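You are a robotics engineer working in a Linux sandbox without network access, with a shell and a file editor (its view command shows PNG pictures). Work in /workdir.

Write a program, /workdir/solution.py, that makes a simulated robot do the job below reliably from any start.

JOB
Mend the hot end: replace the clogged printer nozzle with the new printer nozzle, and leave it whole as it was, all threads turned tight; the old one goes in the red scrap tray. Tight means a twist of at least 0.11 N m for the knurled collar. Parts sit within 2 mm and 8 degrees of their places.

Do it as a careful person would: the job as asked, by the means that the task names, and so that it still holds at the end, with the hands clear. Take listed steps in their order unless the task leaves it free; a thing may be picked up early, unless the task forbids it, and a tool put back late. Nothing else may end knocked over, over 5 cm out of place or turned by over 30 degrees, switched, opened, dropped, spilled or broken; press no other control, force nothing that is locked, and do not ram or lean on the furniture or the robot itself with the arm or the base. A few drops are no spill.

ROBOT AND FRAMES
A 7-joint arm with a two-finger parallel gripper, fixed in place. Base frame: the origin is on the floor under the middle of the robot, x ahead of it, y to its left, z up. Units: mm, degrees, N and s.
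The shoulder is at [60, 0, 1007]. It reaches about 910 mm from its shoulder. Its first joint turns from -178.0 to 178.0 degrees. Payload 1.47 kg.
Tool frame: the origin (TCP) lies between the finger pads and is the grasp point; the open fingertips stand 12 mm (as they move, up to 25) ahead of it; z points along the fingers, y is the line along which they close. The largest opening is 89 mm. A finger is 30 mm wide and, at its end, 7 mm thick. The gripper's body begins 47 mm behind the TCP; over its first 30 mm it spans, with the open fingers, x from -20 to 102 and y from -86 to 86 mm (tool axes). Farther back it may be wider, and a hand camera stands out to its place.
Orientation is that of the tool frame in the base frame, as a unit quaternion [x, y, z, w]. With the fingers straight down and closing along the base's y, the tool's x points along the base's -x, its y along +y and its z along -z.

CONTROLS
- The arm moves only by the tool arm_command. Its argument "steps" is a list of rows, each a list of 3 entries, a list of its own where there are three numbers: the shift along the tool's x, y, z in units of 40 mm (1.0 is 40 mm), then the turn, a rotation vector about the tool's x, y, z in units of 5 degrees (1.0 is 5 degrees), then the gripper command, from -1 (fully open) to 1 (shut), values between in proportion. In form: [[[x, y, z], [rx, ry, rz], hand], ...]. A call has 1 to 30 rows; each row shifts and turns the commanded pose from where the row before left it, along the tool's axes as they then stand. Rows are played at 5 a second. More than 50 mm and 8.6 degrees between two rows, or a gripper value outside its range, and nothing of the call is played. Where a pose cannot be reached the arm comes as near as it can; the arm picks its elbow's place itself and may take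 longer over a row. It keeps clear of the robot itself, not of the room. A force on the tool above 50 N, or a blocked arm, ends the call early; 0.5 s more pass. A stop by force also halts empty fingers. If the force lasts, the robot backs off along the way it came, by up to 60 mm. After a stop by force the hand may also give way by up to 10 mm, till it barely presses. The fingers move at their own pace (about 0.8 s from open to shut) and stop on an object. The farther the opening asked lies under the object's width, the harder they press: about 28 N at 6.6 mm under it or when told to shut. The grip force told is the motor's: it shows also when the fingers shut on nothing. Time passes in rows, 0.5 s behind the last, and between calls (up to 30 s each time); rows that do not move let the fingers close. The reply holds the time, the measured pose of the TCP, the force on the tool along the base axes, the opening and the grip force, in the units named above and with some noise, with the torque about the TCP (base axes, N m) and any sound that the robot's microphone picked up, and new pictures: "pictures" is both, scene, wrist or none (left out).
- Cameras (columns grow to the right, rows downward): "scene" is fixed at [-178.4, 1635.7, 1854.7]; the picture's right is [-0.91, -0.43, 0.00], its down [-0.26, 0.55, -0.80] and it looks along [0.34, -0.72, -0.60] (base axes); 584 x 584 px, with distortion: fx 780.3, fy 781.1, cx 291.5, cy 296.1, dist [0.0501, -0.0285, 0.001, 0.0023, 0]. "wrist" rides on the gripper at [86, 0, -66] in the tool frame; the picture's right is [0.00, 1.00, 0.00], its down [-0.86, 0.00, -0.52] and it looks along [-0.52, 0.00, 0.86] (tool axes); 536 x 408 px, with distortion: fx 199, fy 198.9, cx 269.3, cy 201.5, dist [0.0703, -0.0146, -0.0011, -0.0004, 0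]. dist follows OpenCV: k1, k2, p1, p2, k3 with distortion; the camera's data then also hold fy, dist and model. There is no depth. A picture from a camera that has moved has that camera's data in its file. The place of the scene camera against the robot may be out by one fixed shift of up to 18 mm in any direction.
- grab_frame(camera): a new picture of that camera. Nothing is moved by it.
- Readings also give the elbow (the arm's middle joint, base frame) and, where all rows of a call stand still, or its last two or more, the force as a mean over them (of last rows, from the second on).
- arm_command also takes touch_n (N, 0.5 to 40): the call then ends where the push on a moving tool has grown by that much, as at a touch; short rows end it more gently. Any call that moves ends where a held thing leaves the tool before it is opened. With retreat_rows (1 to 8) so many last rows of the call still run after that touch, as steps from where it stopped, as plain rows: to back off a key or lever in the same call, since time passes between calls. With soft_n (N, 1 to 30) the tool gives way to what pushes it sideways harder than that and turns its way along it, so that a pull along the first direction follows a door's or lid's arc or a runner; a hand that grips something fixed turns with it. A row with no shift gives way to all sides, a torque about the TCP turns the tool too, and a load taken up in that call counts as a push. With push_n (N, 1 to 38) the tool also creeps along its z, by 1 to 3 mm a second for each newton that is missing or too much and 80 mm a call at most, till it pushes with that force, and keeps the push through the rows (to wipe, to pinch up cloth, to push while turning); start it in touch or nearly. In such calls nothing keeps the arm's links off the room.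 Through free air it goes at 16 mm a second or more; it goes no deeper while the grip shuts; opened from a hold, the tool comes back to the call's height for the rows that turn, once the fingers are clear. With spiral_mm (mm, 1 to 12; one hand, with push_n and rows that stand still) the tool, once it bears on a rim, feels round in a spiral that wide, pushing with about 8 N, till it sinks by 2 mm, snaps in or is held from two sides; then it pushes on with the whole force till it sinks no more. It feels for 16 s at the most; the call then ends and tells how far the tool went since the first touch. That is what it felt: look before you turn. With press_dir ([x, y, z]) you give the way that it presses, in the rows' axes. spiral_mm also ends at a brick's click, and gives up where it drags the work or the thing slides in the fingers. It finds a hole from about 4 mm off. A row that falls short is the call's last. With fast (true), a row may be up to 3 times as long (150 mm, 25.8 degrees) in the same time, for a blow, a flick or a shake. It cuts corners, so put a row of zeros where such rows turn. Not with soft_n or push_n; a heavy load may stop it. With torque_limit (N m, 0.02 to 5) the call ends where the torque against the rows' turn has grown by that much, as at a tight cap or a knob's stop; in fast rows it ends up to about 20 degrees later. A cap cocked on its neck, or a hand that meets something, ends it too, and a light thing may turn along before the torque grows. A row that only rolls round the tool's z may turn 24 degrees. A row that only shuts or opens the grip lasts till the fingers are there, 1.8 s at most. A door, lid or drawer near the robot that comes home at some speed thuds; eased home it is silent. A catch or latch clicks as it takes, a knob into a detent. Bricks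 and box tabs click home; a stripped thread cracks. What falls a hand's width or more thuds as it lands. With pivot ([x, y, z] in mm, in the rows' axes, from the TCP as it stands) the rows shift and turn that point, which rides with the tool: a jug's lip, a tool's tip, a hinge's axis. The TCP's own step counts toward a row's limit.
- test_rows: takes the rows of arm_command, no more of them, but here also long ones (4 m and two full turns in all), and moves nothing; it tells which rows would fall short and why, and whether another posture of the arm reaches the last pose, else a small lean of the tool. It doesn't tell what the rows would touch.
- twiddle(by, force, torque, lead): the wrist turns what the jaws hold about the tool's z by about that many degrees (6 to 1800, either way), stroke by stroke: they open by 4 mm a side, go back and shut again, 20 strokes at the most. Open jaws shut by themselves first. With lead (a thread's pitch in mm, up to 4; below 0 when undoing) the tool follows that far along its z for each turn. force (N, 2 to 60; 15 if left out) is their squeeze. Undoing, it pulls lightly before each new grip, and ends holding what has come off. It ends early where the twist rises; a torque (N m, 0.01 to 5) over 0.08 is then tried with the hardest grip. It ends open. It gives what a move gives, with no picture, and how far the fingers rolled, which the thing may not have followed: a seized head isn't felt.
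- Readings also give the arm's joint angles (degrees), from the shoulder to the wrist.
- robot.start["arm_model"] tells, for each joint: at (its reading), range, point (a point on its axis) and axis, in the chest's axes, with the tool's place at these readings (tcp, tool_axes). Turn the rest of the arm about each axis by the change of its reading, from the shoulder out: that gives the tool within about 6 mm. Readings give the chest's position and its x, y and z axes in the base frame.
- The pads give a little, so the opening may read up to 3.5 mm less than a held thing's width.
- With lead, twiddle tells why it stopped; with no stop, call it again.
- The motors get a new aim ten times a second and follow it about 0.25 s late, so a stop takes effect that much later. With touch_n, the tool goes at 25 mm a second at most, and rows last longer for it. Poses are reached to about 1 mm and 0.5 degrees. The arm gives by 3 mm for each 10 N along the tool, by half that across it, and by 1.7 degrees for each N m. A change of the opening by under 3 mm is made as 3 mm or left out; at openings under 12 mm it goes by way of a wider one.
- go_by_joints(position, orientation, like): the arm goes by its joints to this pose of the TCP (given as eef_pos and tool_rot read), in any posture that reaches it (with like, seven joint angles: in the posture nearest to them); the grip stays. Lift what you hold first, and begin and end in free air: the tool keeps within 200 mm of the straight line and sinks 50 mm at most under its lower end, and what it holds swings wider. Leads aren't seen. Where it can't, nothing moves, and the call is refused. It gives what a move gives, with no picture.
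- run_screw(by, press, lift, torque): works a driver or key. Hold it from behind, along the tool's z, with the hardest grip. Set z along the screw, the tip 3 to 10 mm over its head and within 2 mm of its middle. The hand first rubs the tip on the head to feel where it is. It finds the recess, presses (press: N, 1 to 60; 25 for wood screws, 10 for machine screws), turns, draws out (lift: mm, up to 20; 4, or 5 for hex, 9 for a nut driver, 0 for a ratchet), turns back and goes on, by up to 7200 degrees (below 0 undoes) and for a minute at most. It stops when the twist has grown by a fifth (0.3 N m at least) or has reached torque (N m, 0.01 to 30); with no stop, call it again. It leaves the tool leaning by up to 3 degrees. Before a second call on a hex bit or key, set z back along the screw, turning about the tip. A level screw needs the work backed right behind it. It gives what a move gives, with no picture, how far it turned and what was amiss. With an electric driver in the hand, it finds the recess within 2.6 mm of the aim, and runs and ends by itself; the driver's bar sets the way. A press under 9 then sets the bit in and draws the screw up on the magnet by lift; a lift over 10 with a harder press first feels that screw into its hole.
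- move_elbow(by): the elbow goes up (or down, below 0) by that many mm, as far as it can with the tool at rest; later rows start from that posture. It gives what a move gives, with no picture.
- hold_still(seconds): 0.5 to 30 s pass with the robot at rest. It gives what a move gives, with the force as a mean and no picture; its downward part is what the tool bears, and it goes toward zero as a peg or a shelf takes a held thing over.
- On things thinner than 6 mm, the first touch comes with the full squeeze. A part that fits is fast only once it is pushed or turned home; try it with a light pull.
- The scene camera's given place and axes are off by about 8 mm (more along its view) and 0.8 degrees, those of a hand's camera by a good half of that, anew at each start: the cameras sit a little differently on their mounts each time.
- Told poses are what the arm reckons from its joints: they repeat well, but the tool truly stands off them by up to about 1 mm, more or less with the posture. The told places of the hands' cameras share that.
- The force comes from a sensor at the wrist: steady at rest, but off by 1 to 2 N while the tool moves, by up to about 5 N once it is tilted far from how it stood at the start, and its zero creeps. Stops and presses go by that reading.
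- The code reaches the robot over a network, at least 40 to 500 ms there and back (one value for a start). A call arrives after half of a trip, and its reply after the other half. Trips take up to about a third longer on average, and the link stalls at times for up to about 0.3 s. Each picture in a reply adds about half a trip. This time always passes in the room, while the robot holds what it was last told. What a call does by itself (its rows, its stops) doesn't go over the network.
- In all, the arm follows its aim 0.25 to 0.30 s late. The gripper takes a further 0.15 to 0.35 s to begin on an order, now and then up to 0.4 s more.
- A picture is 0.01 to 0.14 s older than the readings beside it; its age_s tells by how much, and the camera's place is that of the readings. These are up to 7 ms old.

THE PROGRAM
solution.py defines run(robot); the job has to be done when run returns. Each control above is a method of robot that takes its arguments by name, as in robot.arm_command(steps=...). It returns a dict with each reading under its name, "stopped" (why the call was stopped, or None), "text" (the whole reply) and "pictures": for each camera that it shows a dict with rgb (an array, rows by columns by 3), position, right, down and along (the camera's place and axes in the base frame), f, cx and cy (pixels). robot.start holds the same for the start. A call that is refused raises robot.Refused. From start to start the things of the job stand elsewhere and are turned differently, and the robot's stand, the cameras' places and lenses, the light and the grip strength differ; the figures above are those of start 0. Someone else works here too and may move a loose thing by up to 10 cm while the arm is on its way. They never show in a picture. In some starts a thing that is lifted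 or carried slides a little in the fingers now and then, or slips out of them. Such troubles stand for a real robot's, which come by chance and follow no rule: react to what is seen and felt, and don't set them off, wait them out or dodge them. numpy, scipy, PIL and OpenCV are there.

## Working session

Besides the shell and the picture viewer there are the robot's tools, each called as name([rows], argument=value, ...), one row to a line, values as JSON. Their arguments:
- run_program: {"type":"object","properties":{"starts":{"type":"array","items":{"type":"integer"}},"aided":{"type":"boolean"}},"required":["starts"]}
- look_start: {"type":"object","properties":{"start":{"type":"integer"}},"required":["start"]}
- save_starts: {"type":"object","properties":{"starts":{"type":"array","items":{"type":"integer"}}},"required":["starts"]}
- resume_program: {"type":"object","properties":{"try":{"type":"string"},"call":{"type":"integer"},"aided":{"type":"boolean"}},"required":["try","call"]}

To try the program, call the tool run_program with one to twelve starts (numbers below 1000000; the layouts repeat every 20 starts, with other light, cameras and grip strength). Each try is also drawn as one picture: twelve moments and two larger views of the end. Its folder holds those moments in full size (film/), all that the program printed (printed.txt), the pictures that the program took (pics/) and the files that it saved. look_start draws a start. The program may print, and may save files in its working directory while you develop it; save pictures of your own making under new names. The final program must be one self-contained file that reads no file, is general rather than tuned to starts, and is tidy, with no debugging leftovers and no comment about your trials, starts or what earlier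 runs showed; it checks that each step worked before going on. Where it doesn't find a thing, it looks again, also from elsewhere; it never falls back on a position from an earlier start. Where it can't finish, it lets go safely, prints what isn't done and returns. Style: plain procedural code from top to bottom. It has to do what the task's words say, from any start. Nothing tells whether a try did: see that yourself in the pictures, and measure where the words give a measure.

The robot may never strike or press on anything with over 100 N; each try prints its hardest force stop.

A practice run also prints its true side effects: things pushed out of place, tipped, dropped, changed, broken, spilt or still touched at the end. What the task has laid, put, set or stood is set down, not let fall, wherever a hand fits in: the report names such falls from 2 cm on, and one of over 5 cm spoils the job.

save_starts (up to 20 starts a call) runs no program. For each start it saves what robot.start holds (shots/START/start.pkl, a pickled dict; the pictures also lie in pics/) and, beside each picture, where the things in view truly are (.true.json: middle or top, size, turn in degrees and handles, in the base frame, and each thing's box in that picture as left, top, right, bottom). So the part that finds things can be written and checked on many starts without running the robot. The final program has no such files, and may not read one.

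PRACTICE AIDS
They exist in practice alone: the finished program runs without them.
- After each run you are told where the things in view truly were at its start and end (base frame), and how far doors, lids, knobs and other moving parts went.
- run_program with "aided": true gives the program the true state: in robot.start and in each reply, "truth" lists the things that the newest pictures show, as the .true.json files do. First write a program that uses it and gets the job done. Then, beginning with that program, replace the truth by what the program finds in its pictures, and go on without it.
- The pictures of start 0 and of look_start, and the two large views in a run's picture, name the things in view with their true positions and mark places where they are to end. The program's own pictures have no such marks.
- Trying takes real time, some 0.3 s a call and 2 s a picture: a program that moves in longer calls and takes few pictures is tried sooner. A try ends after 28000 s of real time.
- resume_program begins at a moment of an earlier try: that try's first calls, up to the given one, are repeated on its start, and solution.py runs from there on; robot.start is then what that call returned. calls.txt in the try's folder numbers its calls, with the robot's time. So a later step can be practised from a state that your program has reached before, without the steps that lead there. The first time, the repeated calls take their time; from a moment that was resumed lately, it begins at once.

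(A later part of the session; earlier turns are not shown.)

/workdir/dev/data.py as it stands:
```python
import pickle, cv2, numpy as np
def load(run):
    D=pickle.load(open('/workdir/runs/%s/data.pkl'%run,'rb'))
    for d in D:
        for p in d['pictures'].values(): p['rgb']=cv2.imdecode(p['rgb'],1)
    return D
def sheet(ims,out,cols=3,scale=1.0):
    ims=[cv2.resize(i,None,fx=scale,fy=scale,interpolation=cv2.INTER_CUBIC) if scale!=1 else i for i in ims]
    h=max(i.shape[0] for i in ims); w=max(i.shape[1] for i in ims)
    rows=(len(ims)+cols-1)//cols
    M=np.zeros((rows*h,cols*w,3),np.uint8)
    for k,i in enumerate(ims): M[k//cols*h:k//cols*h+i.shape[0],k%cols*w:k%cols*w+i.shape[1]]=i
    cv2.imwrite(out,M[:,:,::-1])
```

View /workdir/dev/m.png

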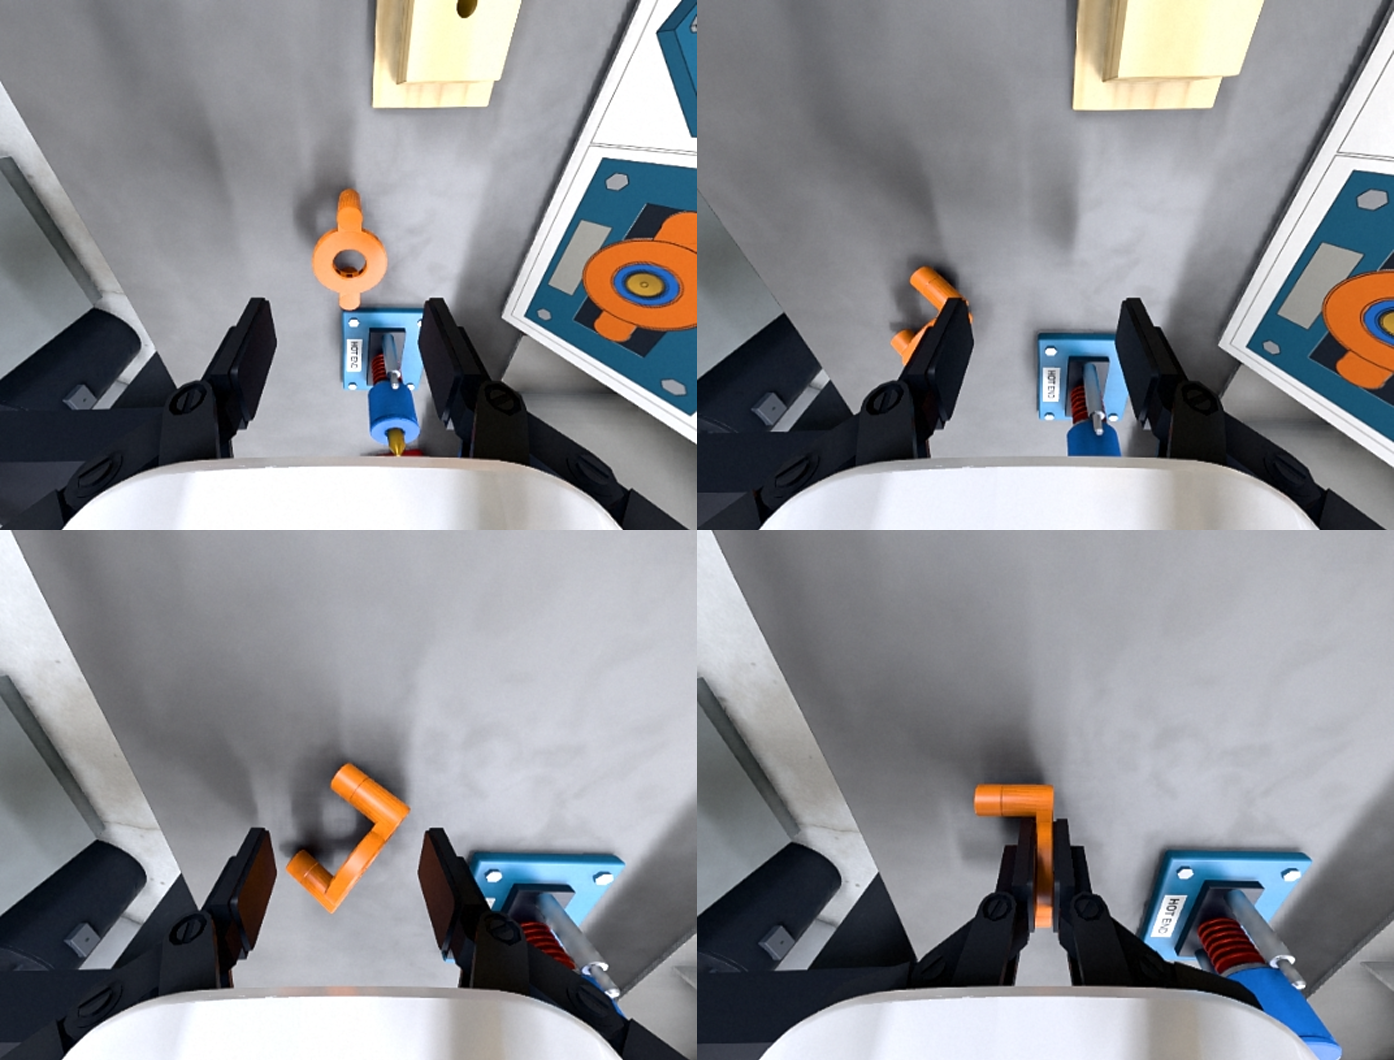

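```bash
cd /workdir/dev; python3 -c "
from data import *
ims=[]
for r in ['009_start4','010_start1','010_start5','010_start7','010_start12','010_start14']:
    D=load(r)
    I=[i for i,d in enumerate(D) if d['tag']=='collar lying']
    ims+= [D[I[0]]['pictures']['wrist']['rgb']]
sheet(ims,'m.png',3,1.0)
D=load('009_start0'); print([(i,d['tag']) for i,d in enumerate(D)][20:])
ims=[p['rgb'] for d in D if 'lost' in d['tag'] for p in d['pictures'].values()]
D=load('010_start9')
ims+=[p['rgb'] for d in D if 'lost' in d['tag'] for p in d['pictures'].values()]
sheet(ims,'m2.png',3,1.0)
"
```

```text
[(20, 'sock held'), (21, 'sock held'), (22, 'sock laid'), (23, 'collar seated'), (24, 'collar seated'), (25, 'collar gripped'), (26, 'collar held'), (27, 'collar held'), (28, 'collar held'), (29, 'collar laid'), (30, 'clogged seated'), (31, 'clogged seated'), (32, 'clogged gripped'), (33, 'clogged held'), (34, 'tray'), (35, 'clogged held'), (36, 'clogged held'), (37, 'clogged held'), (38, 'clogged laid'), (39, 'new lying'), (40, 'new lying'), (41, 'new lying'), (42, 'new gripped'), (43, 'new held'), (44, 'new held'), (45, 'new held'), (46, 'new seated'), (47, 'collar lying'), (48, 'collar lying'), (49, 'collar lying'), (50, 'collar gripped'), (51, 'collar held'), (52, 'collar held'), (53, 'collar set'), (54, 'collar seated'), (55, 'sock lying'), (56, 'sock lying'), (57, 'sock lying'), (58, 'sock gripped'), (59, 'sock held'), (60, 'sock held'), (61, 'sock seated'), (62, 'duct lying'), (63, 'duct lying'), (64, 'duct lying'), (65, 'duct gripped'), (66, 'duct held'), (67, 'duct held'), (68, 'duct held'), (69, 'duct set'), (70, 'duct seated')]
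```

View /workdir/dev/m.png

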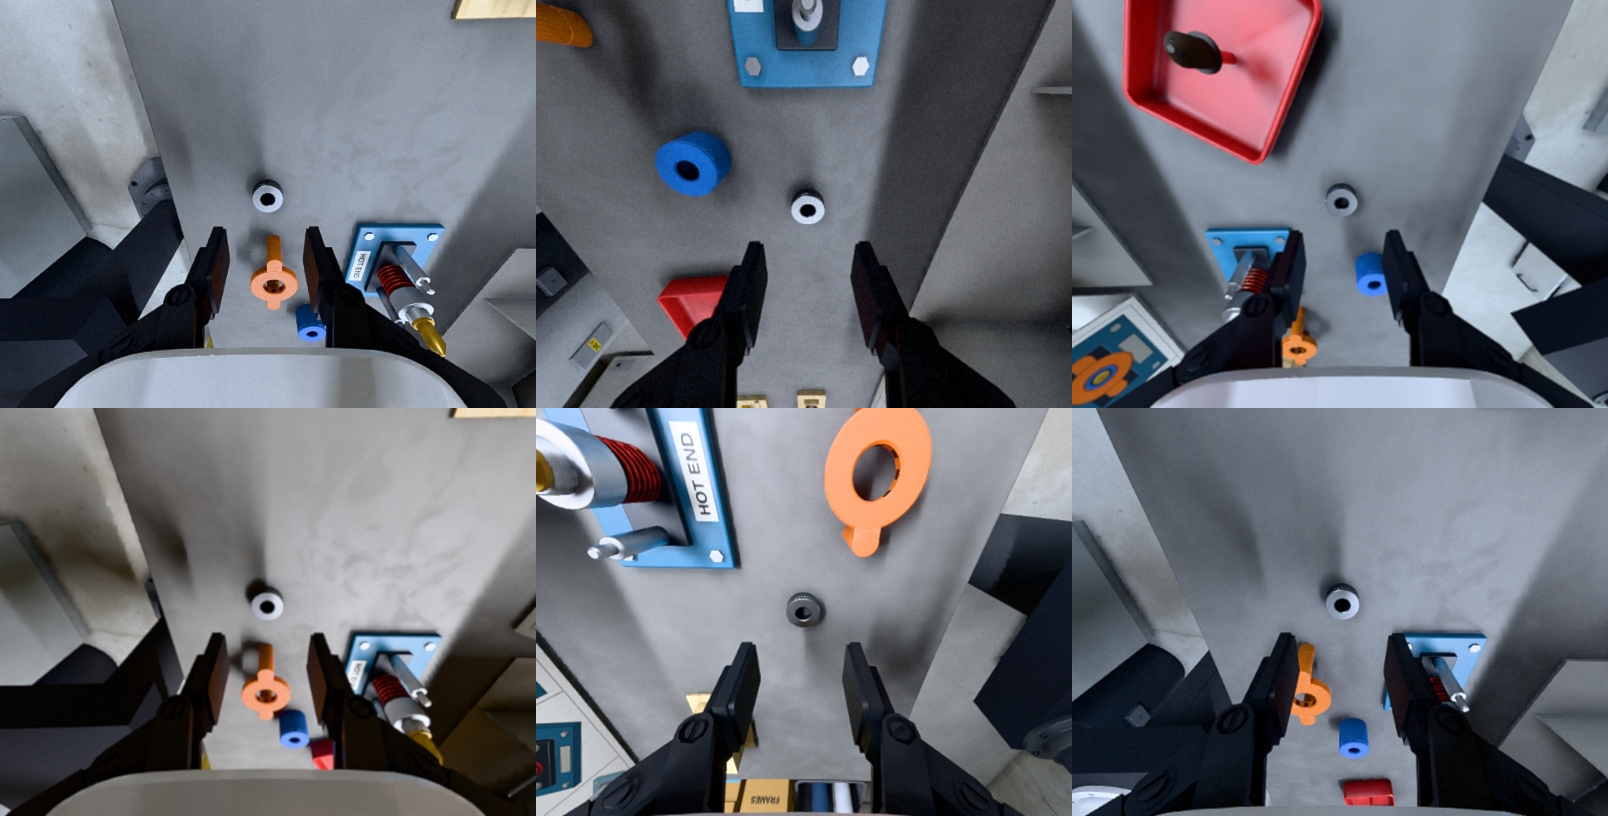

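View /workdir/dev/m2.png

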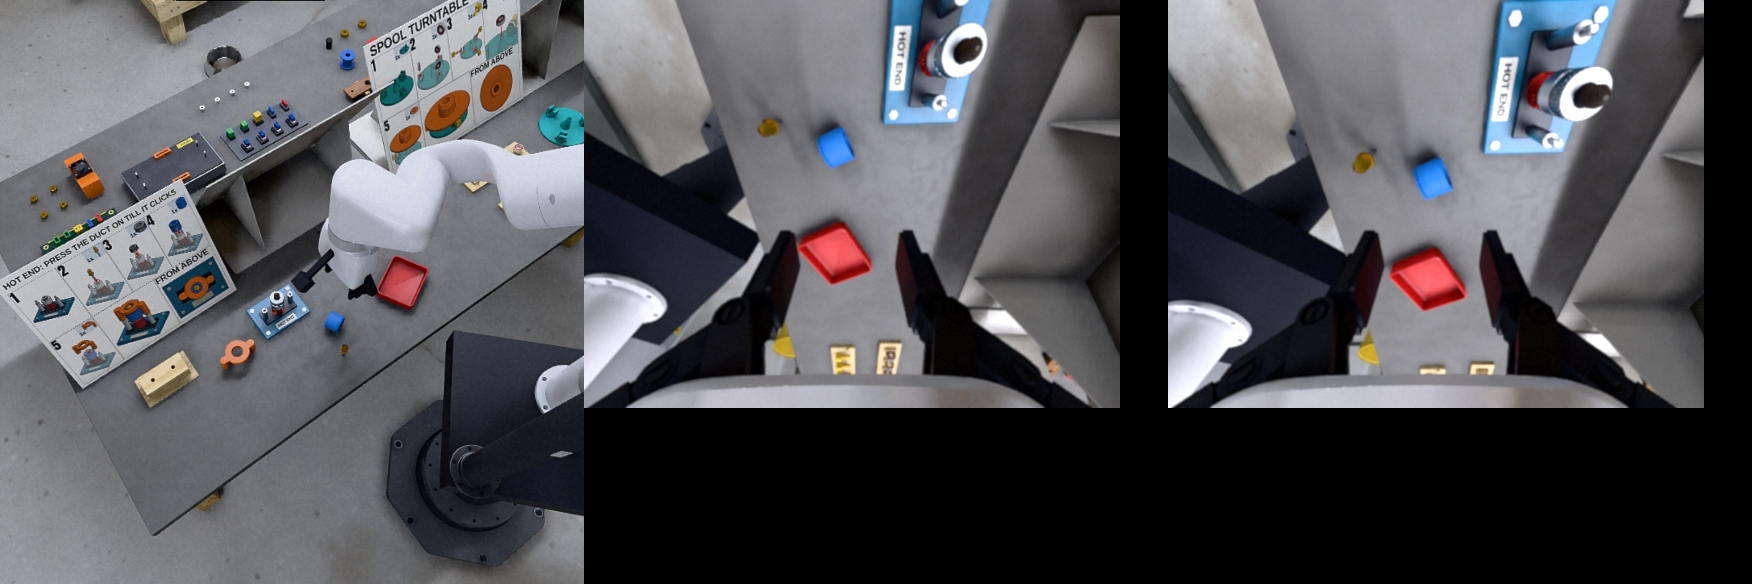

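```bash
cd /workdir/dev; cat >> data.py <<'E'
def proj0(p,P):
    X=(np.asarray(P,float)-p['position'])@np.array([p['right'],p['down'],p['along']]).T
    x,y=X[...,0]/X[...,2],X[...,1]/X[...,2]; k1,k2,p1,p2,k3=p['dist']; r2=x*x+y*y; g=1+r2*(k1+r2*(k2+r2*k3))
    return np.stack([p['f']*(x*g+2*p1*x*y+p2*(r2+2*x*x))+p['cx'],p['fy']*(y*g+p1*(r2+2*y*y)+2*p2*x*y)+p['cy']],-1)
def T(d,n): return next((t for t in d['truth'] if n in t['name'] and 'centre' in t),None)
def crop(d,n,half=40,size=320,cam='wrist'):
    p=d['pictures'][cam]; t=T(d,n)
    if t is None: return np.zeros((size,size,3),np.uint8)
    u,v=proj0(p,t['centre']); s=size/2/half
    M=np.array([[s,0,size/2-s*u],[0,s,size/2-s*v]])
    im=cv2.warpAffine(p['rgb'],M,(size,size),flags=cv2.INTER_CUBIC)
    cv2.putText(im,'%s t%s'%(d['tag'],t['tilt']),(3,12),0,.45,(255,255,0),1)
    return im
RUNS=['009_start0','009_start4','010_start1','010_start2','010_start5','010_start7','010_start8','010_start9','010_start12','010_start14']
E
python3 -c "
from data import *
ims=[]
D=load('009_start0')
ims+=[crop(D[i],'collar',36) for i in (23,24,25,26,28,29,47,48,49,50,51,55,56,57,62)]
D=load('010_start12')
ims+=[crop(D[i],'collar',45) for i in (24,28,48,49,52)]
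sheet(ims,'m.png',5,1.0)
for r in RUNS:
    D=load(r); d=D[0]; p=d['pictures']['wrist']
    from scipy.spatial.transform import Rotation as Rot
    R=Rot.from_quat(d['tool_rot']).as_matrix()
    print(r,np.round(R.T@(p['position']-d['eef_pos']),1),np.round(R.T@p['along'],2),p['f'],p['rgb'].shape,d['pictures']['scene']['rgb'].shape,d['pictures']['scene']['f'])
"; python3 -c "
import pickle,numpy as np
from scipy.spatial.transform import Rotation as Rot
for s in range(20):
    d=pickle.load(open('/workdir/shots/%d/start.pkl'%s,'rb')); p=d['pictures']['wrist']; R=Rot.from_quat(d['tool_rot']).as_matrix()
    print(s,np.round(R.T@(p['position']-d['eef_pos']),1),np.round(R.T@p['along'],2),np.round(R.T@p['right'],2),p['f'],p['rgb'].shape,np.round(d['chest position']))
print(d['arm_model'])
"
```

```text
009_start0 [ 87.   -0.2 -67. ] [-0.52 -0.    0.86] 199.0 (408, 536, 3) (584, 584, 3) 780.3
009_start4 [ 85.2  -0.2 -64.1] [-0.52  0.    0.86] 199.0 (408, 536, 3) (584, 584, 3) 579.4
010_start1 [ 87.2   0.1 -67.3] [-0.52 -0.    0.86] 199.0 (408, 536, 3) (584, 584, 3) 503.3
010_start2 [ 85.7  -0.4 -66.8] [-0.52  0.    0.86] 199.0 (408, 536, 3) (584, 584, 3) 510.0
010_start5 [ 86.1   0.2 -66.6] [-0.52 -0.    0.86] 199.0 (408, 536, 3) (584, 584, 3) 564.3
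010_start7 [ 85.7  -0.1 -66.9] [-0.52 -0.    0.86] 199.0 (408, 536, 3) (584, 584, 3) 643.7
010_start8 [ 86.9  -0.1 -67.1] [-0.52 -0.    0.86] 199.0 (408, 536, 3) (584, 584, 3) 545.9
010_start9 [ 86.4  -0.7 -67.3] [-0.52  0.    0.86] 199.0 (408, 536, 3) (584, 584, 3) 531.0
010_start12 [ 86.2   0.6 -67. ] [-0.52  0.    0.86] 199.0 (408, 536, 3) (584, 584, 3) 693.8
010_start14 [ 87.1  -0.2 -66.8] [-0.52 -0.    0.86] 199.0 (408, 536, 3) (584, 584, 3) 652.0
0 [ 86.9  -0.  -66.5] [-0.52 -0.    0.86] [0. 1. 0.] 199.0 (408, 536, 3) [  -0.    0. 1007.]
1 [ 86.9  -0.6 -66.7] [-0.52 -0.    0.86] [0. 1. 0.] 199.0 (408, 536, 3) [  -0.    0. 1007.]
2 [ 85.8   0.3 -67.1] [-0.52 -0.    0.86] [-0.  1. -0.] 199.0 (408, 536, 3) [   0.    0. 1007.]
3 [ 86.1   0.4 -67. ] [-0.52 -0.    0.86] [-0.  1.  0.] 199.0 (408, 536, 3) [  -0.    0. 1007.]
4 [ 84.8  -0.5 -64. ] [-0.52  0.    0.86] [ 0.  1. -0.] 199.0 (408, 536, 3) [   0.   -0. 1007.]
5 [ 86.1   0.1 -66.8] [-0.52 -0.    0.86] [0. 1. 0.] 199.0 (408, 536, 3) [  -0.   -0. 1007.]
6 [ 87.    0.  -66.6] [-0.52 -0.    0.86] [-0.  1.  0.] 199.0 (408, 536, 3) [  -0.   -0. 1007.]
7 [ 85.6  -0.  -66.9] [-0.52  0.    0.86] [-0.  1. -0.] 199.0 (408, 536, 3) [  -0.   -0. 1007.]
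8 [ 86.9  -0.7 -66.9] [-0.52  0.    0.86] [0. 1. 0.] 199.0 (408, 536, 3) [  -0.    0. 1007.]
9 [ 86.1  -0.1 -67. ] [-0.52  0.    0.86] [-0.  1. -0.] 199.0 (408, 536, 3) [   0.    0. 1007.]
10 [ 86.   -0.3 -67. ] [-0.52  0.    0.86] [ 0.  1. -0.] 199.0 (408, 536, 3) [  -0.    0. 1007.]
11 [ 85.9   0.2 -67.1] [-0.52 -0.    0.86] [-0.  1.  0.] 199.0 (408, 536, 3) [   0.   -0. 1007.]
12 [ 87.1   0.6 -66.9] [-0.52 -0.    0.86] [-0.  1.  0.] 199.0 (408, 536, 3) [   0.    0. 1007.]
13 [ 85.8  -0.2 -66.6] [-0.52 -0.    0.86] [-0.  1. -0.] 199.0 (408, 536, 3) [   0.    0. 1007.]
14 [ 87.    0.6 -67.1] [-0.52  0.    0.86] [0. 1. 0.] 199.0 (408, 536, 3) [   0.    0. 1007.]
15 [ 86.2   0.5 -67.1] [-0.52 -0.    0.86] [0. 1. 0.] 199.0 (408, 536, 3) [   0.    0. 1007.]
16 [ 86.3   0.9 -67.1] [-0.52 -0.    0.86] [0. 1. 0.] 199.0 (408, 536, 3) [   0.   -0. 1007.]
17 [ 85.6   0.1 -66.8] [-0.52  0.    0.86] [ 0.  1. -0.] 199.0 (408, 536, 3) [  -0.   -0. 1007.]
18 [ 85.8  -0.3 -67.1] [-0.52  0.    0.86] [ 0.  1. -0.] 199.0 (408, 536, 3) [  -0.   -0. 1007.]
19 [ 87.2   0.4 -67.2] [-0.52  0.    0.86] [ 0.  1. -0.] 199.0 (408, 536, 3) [   0.    0. 1007.]
{'at': [95.12, -25.71, -60.01, 114.16, -22.42, 80.16, -138.19], 'range': [[-175.0, 175.0], [-116.0, 118.0], [-175.0, 175.0], [-3.0, 181.0], [-175.0, 175.0], [-95.0, 178.0], [-175.0, 175.0]], 'point': [[60.0, 0.0, 0.0], [60.0, 0.0, 0.0], [71.3, -126.6, 264.0], [114.5, -99.0, 275.4], [394.9, 112.0, 287.4], [394.9, 112.0, 287.4], [451.6, 162.7, 190.4]], 'axis': [[0.0, 0.0, 1.0], [-0.996, -0.0892, 0.0], [0.0387, -0.4321, 0.901], [-0.5675, 0.7326, 0.3758], [0.7346, 0.6567, -0.1709], [-0.6665, 0.7455, 0.0], [0.0, 0.0, -1.0]], 'slides': [False, False, False, False, False, False, False], 'tcp': [451.6, 162.7, 40.6], 'tool_axes': [[-1.0, 0.0002, 0.0],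 [0.0002, 1.0, 0.0], [0.0, 0.0, -1.0]]}
```

View /workdir/dev/m.png

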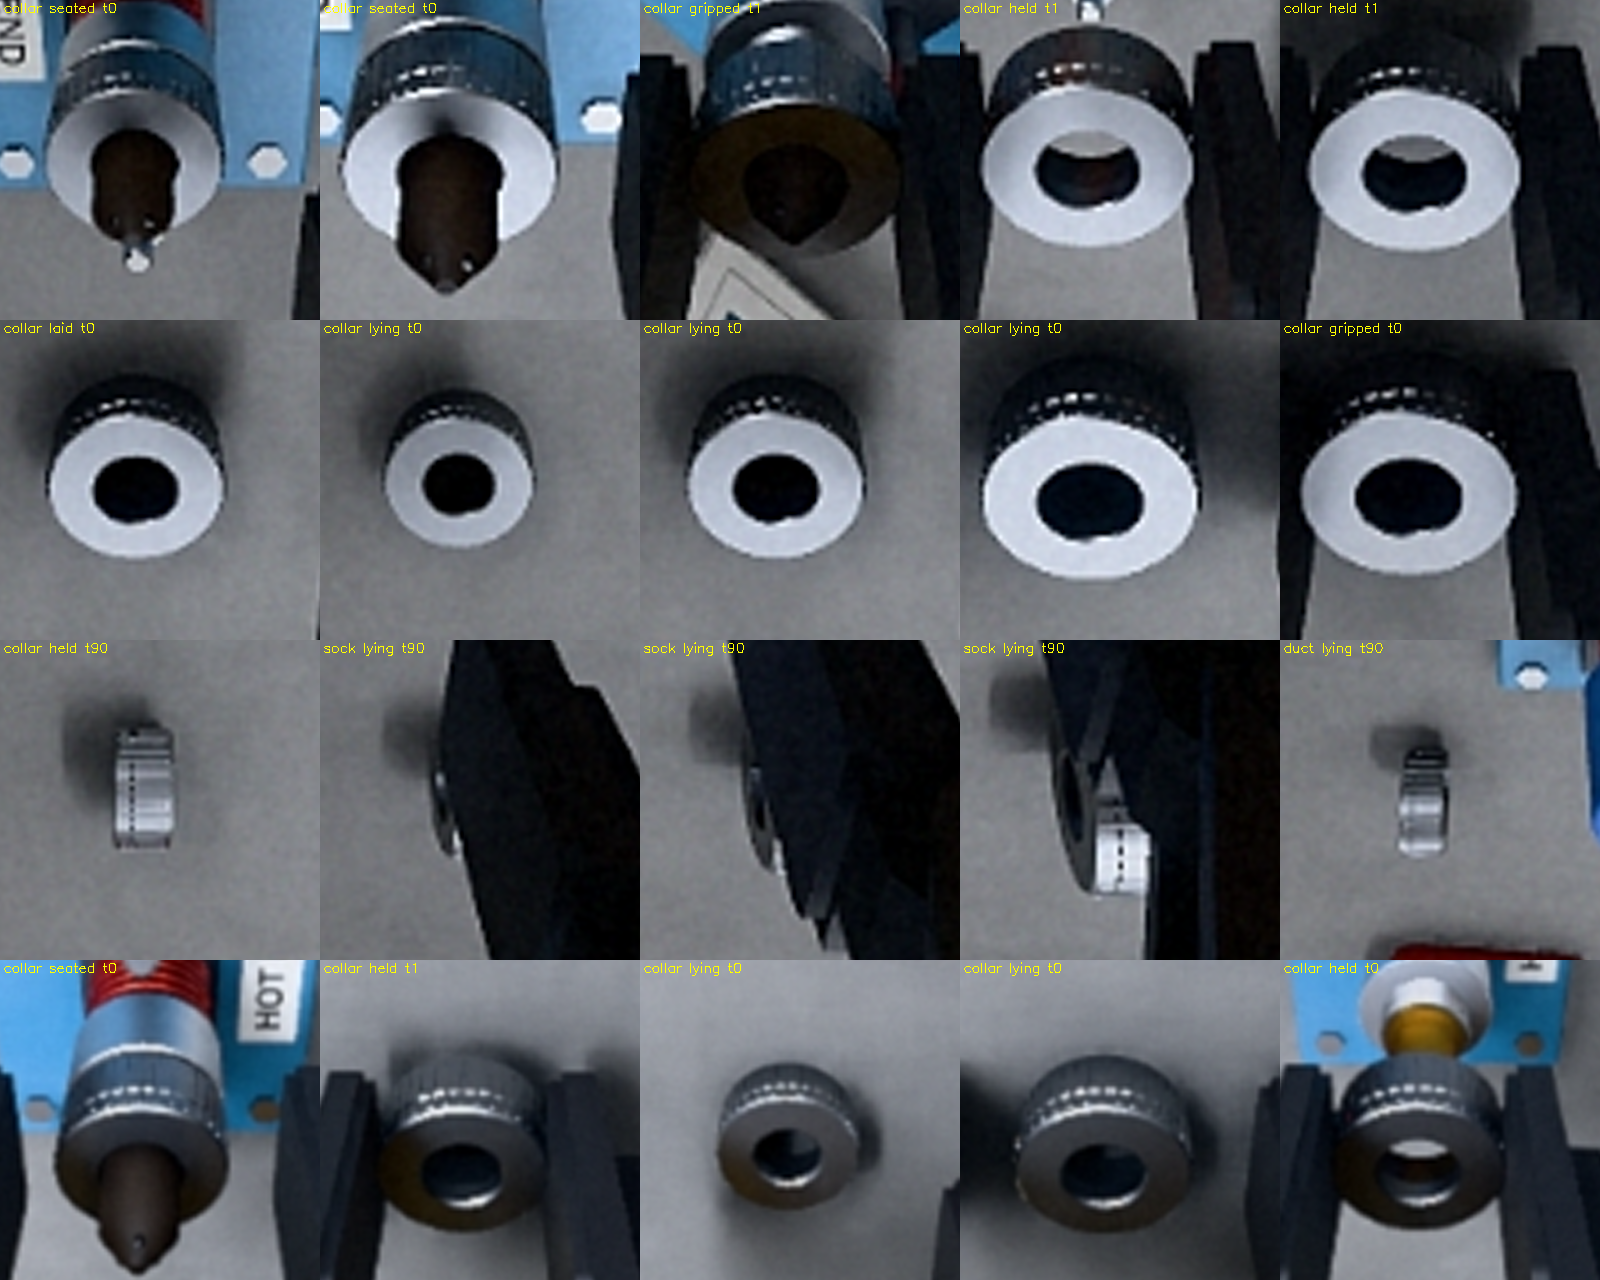

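```bash
cd /workdir/dev; python3 -c "
from data import *
ims=[]
for r in ['009_start0','010_start1','010_start12','010_start14']:
    D=load(r)
    ims+=[crop(D[i],'new',60) for i in (39,41,43,45)]+[crop(D[36],'clogged',60)]
sheet(ims,'m.png',5,1.0)
"; grep -h -A6 "test_rows" e*.py | head -20; grep -rh "fall short\|would" ../runs/00[2-8]*/printed.txt | head -5 | cut -c1-400; python3 -c "
import json;print(json.dumps(json.load(open('/workdir/shots/0/pics/000_scene.true.json')))[:2500])"
```

```text
{"time_s": 0.0, "things": [{"name": "new printer nozzle", "centre": [347.0, 767.0, 756.0], "size": [16.0, 16.0, 53.0], "yaw": -55.0, "tilt": 0, "foot_top_z": [730.0, 783.0], "box": [235, 441, 244, 462]}, {"name": "blue silicone sock", "centre": [460.0, 400.0, 791.0], "size": [36.0, 36.0, 29.0], "yaw": -90.0, "tilt": 0, "foot_top_z": [776.0, 805.0], "box": [269, 304, 282, 323]}, {"name": "orange cooling duct", "centre": [460.0, 400.0, 798.0], "size": [77.0, 48.0, 35.0], "yaw": -90.0, "tilt": 0, "foot_top_z": [780.0, 815.0], "box": [262, 294, 284, 326]}, {"name": "clogged printer nozzle", "centre": [460.0, 400.0, 793.0], "size": [16.0, 16.0, 53.0], "yaw": -90.0, "tilt": 0, "foot_top_z": [766.0, 819.0], "box": [270, 303, 276, 307]}, {"name": "red scrap tray", "top": [407.0, 117.0, 734.0], "size": [94.0, 74.0], "yaw": -99.0}, {"name": "red scrap tray", "centre": [407.0, 117.0, 741.0], "size": [100.0, 80.0, 22.0], "yaw": -99.0, "tilt": 0, "foot_top_z": [730.0, 752.0], "box": [321, 255, 367, 290]}]}
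```

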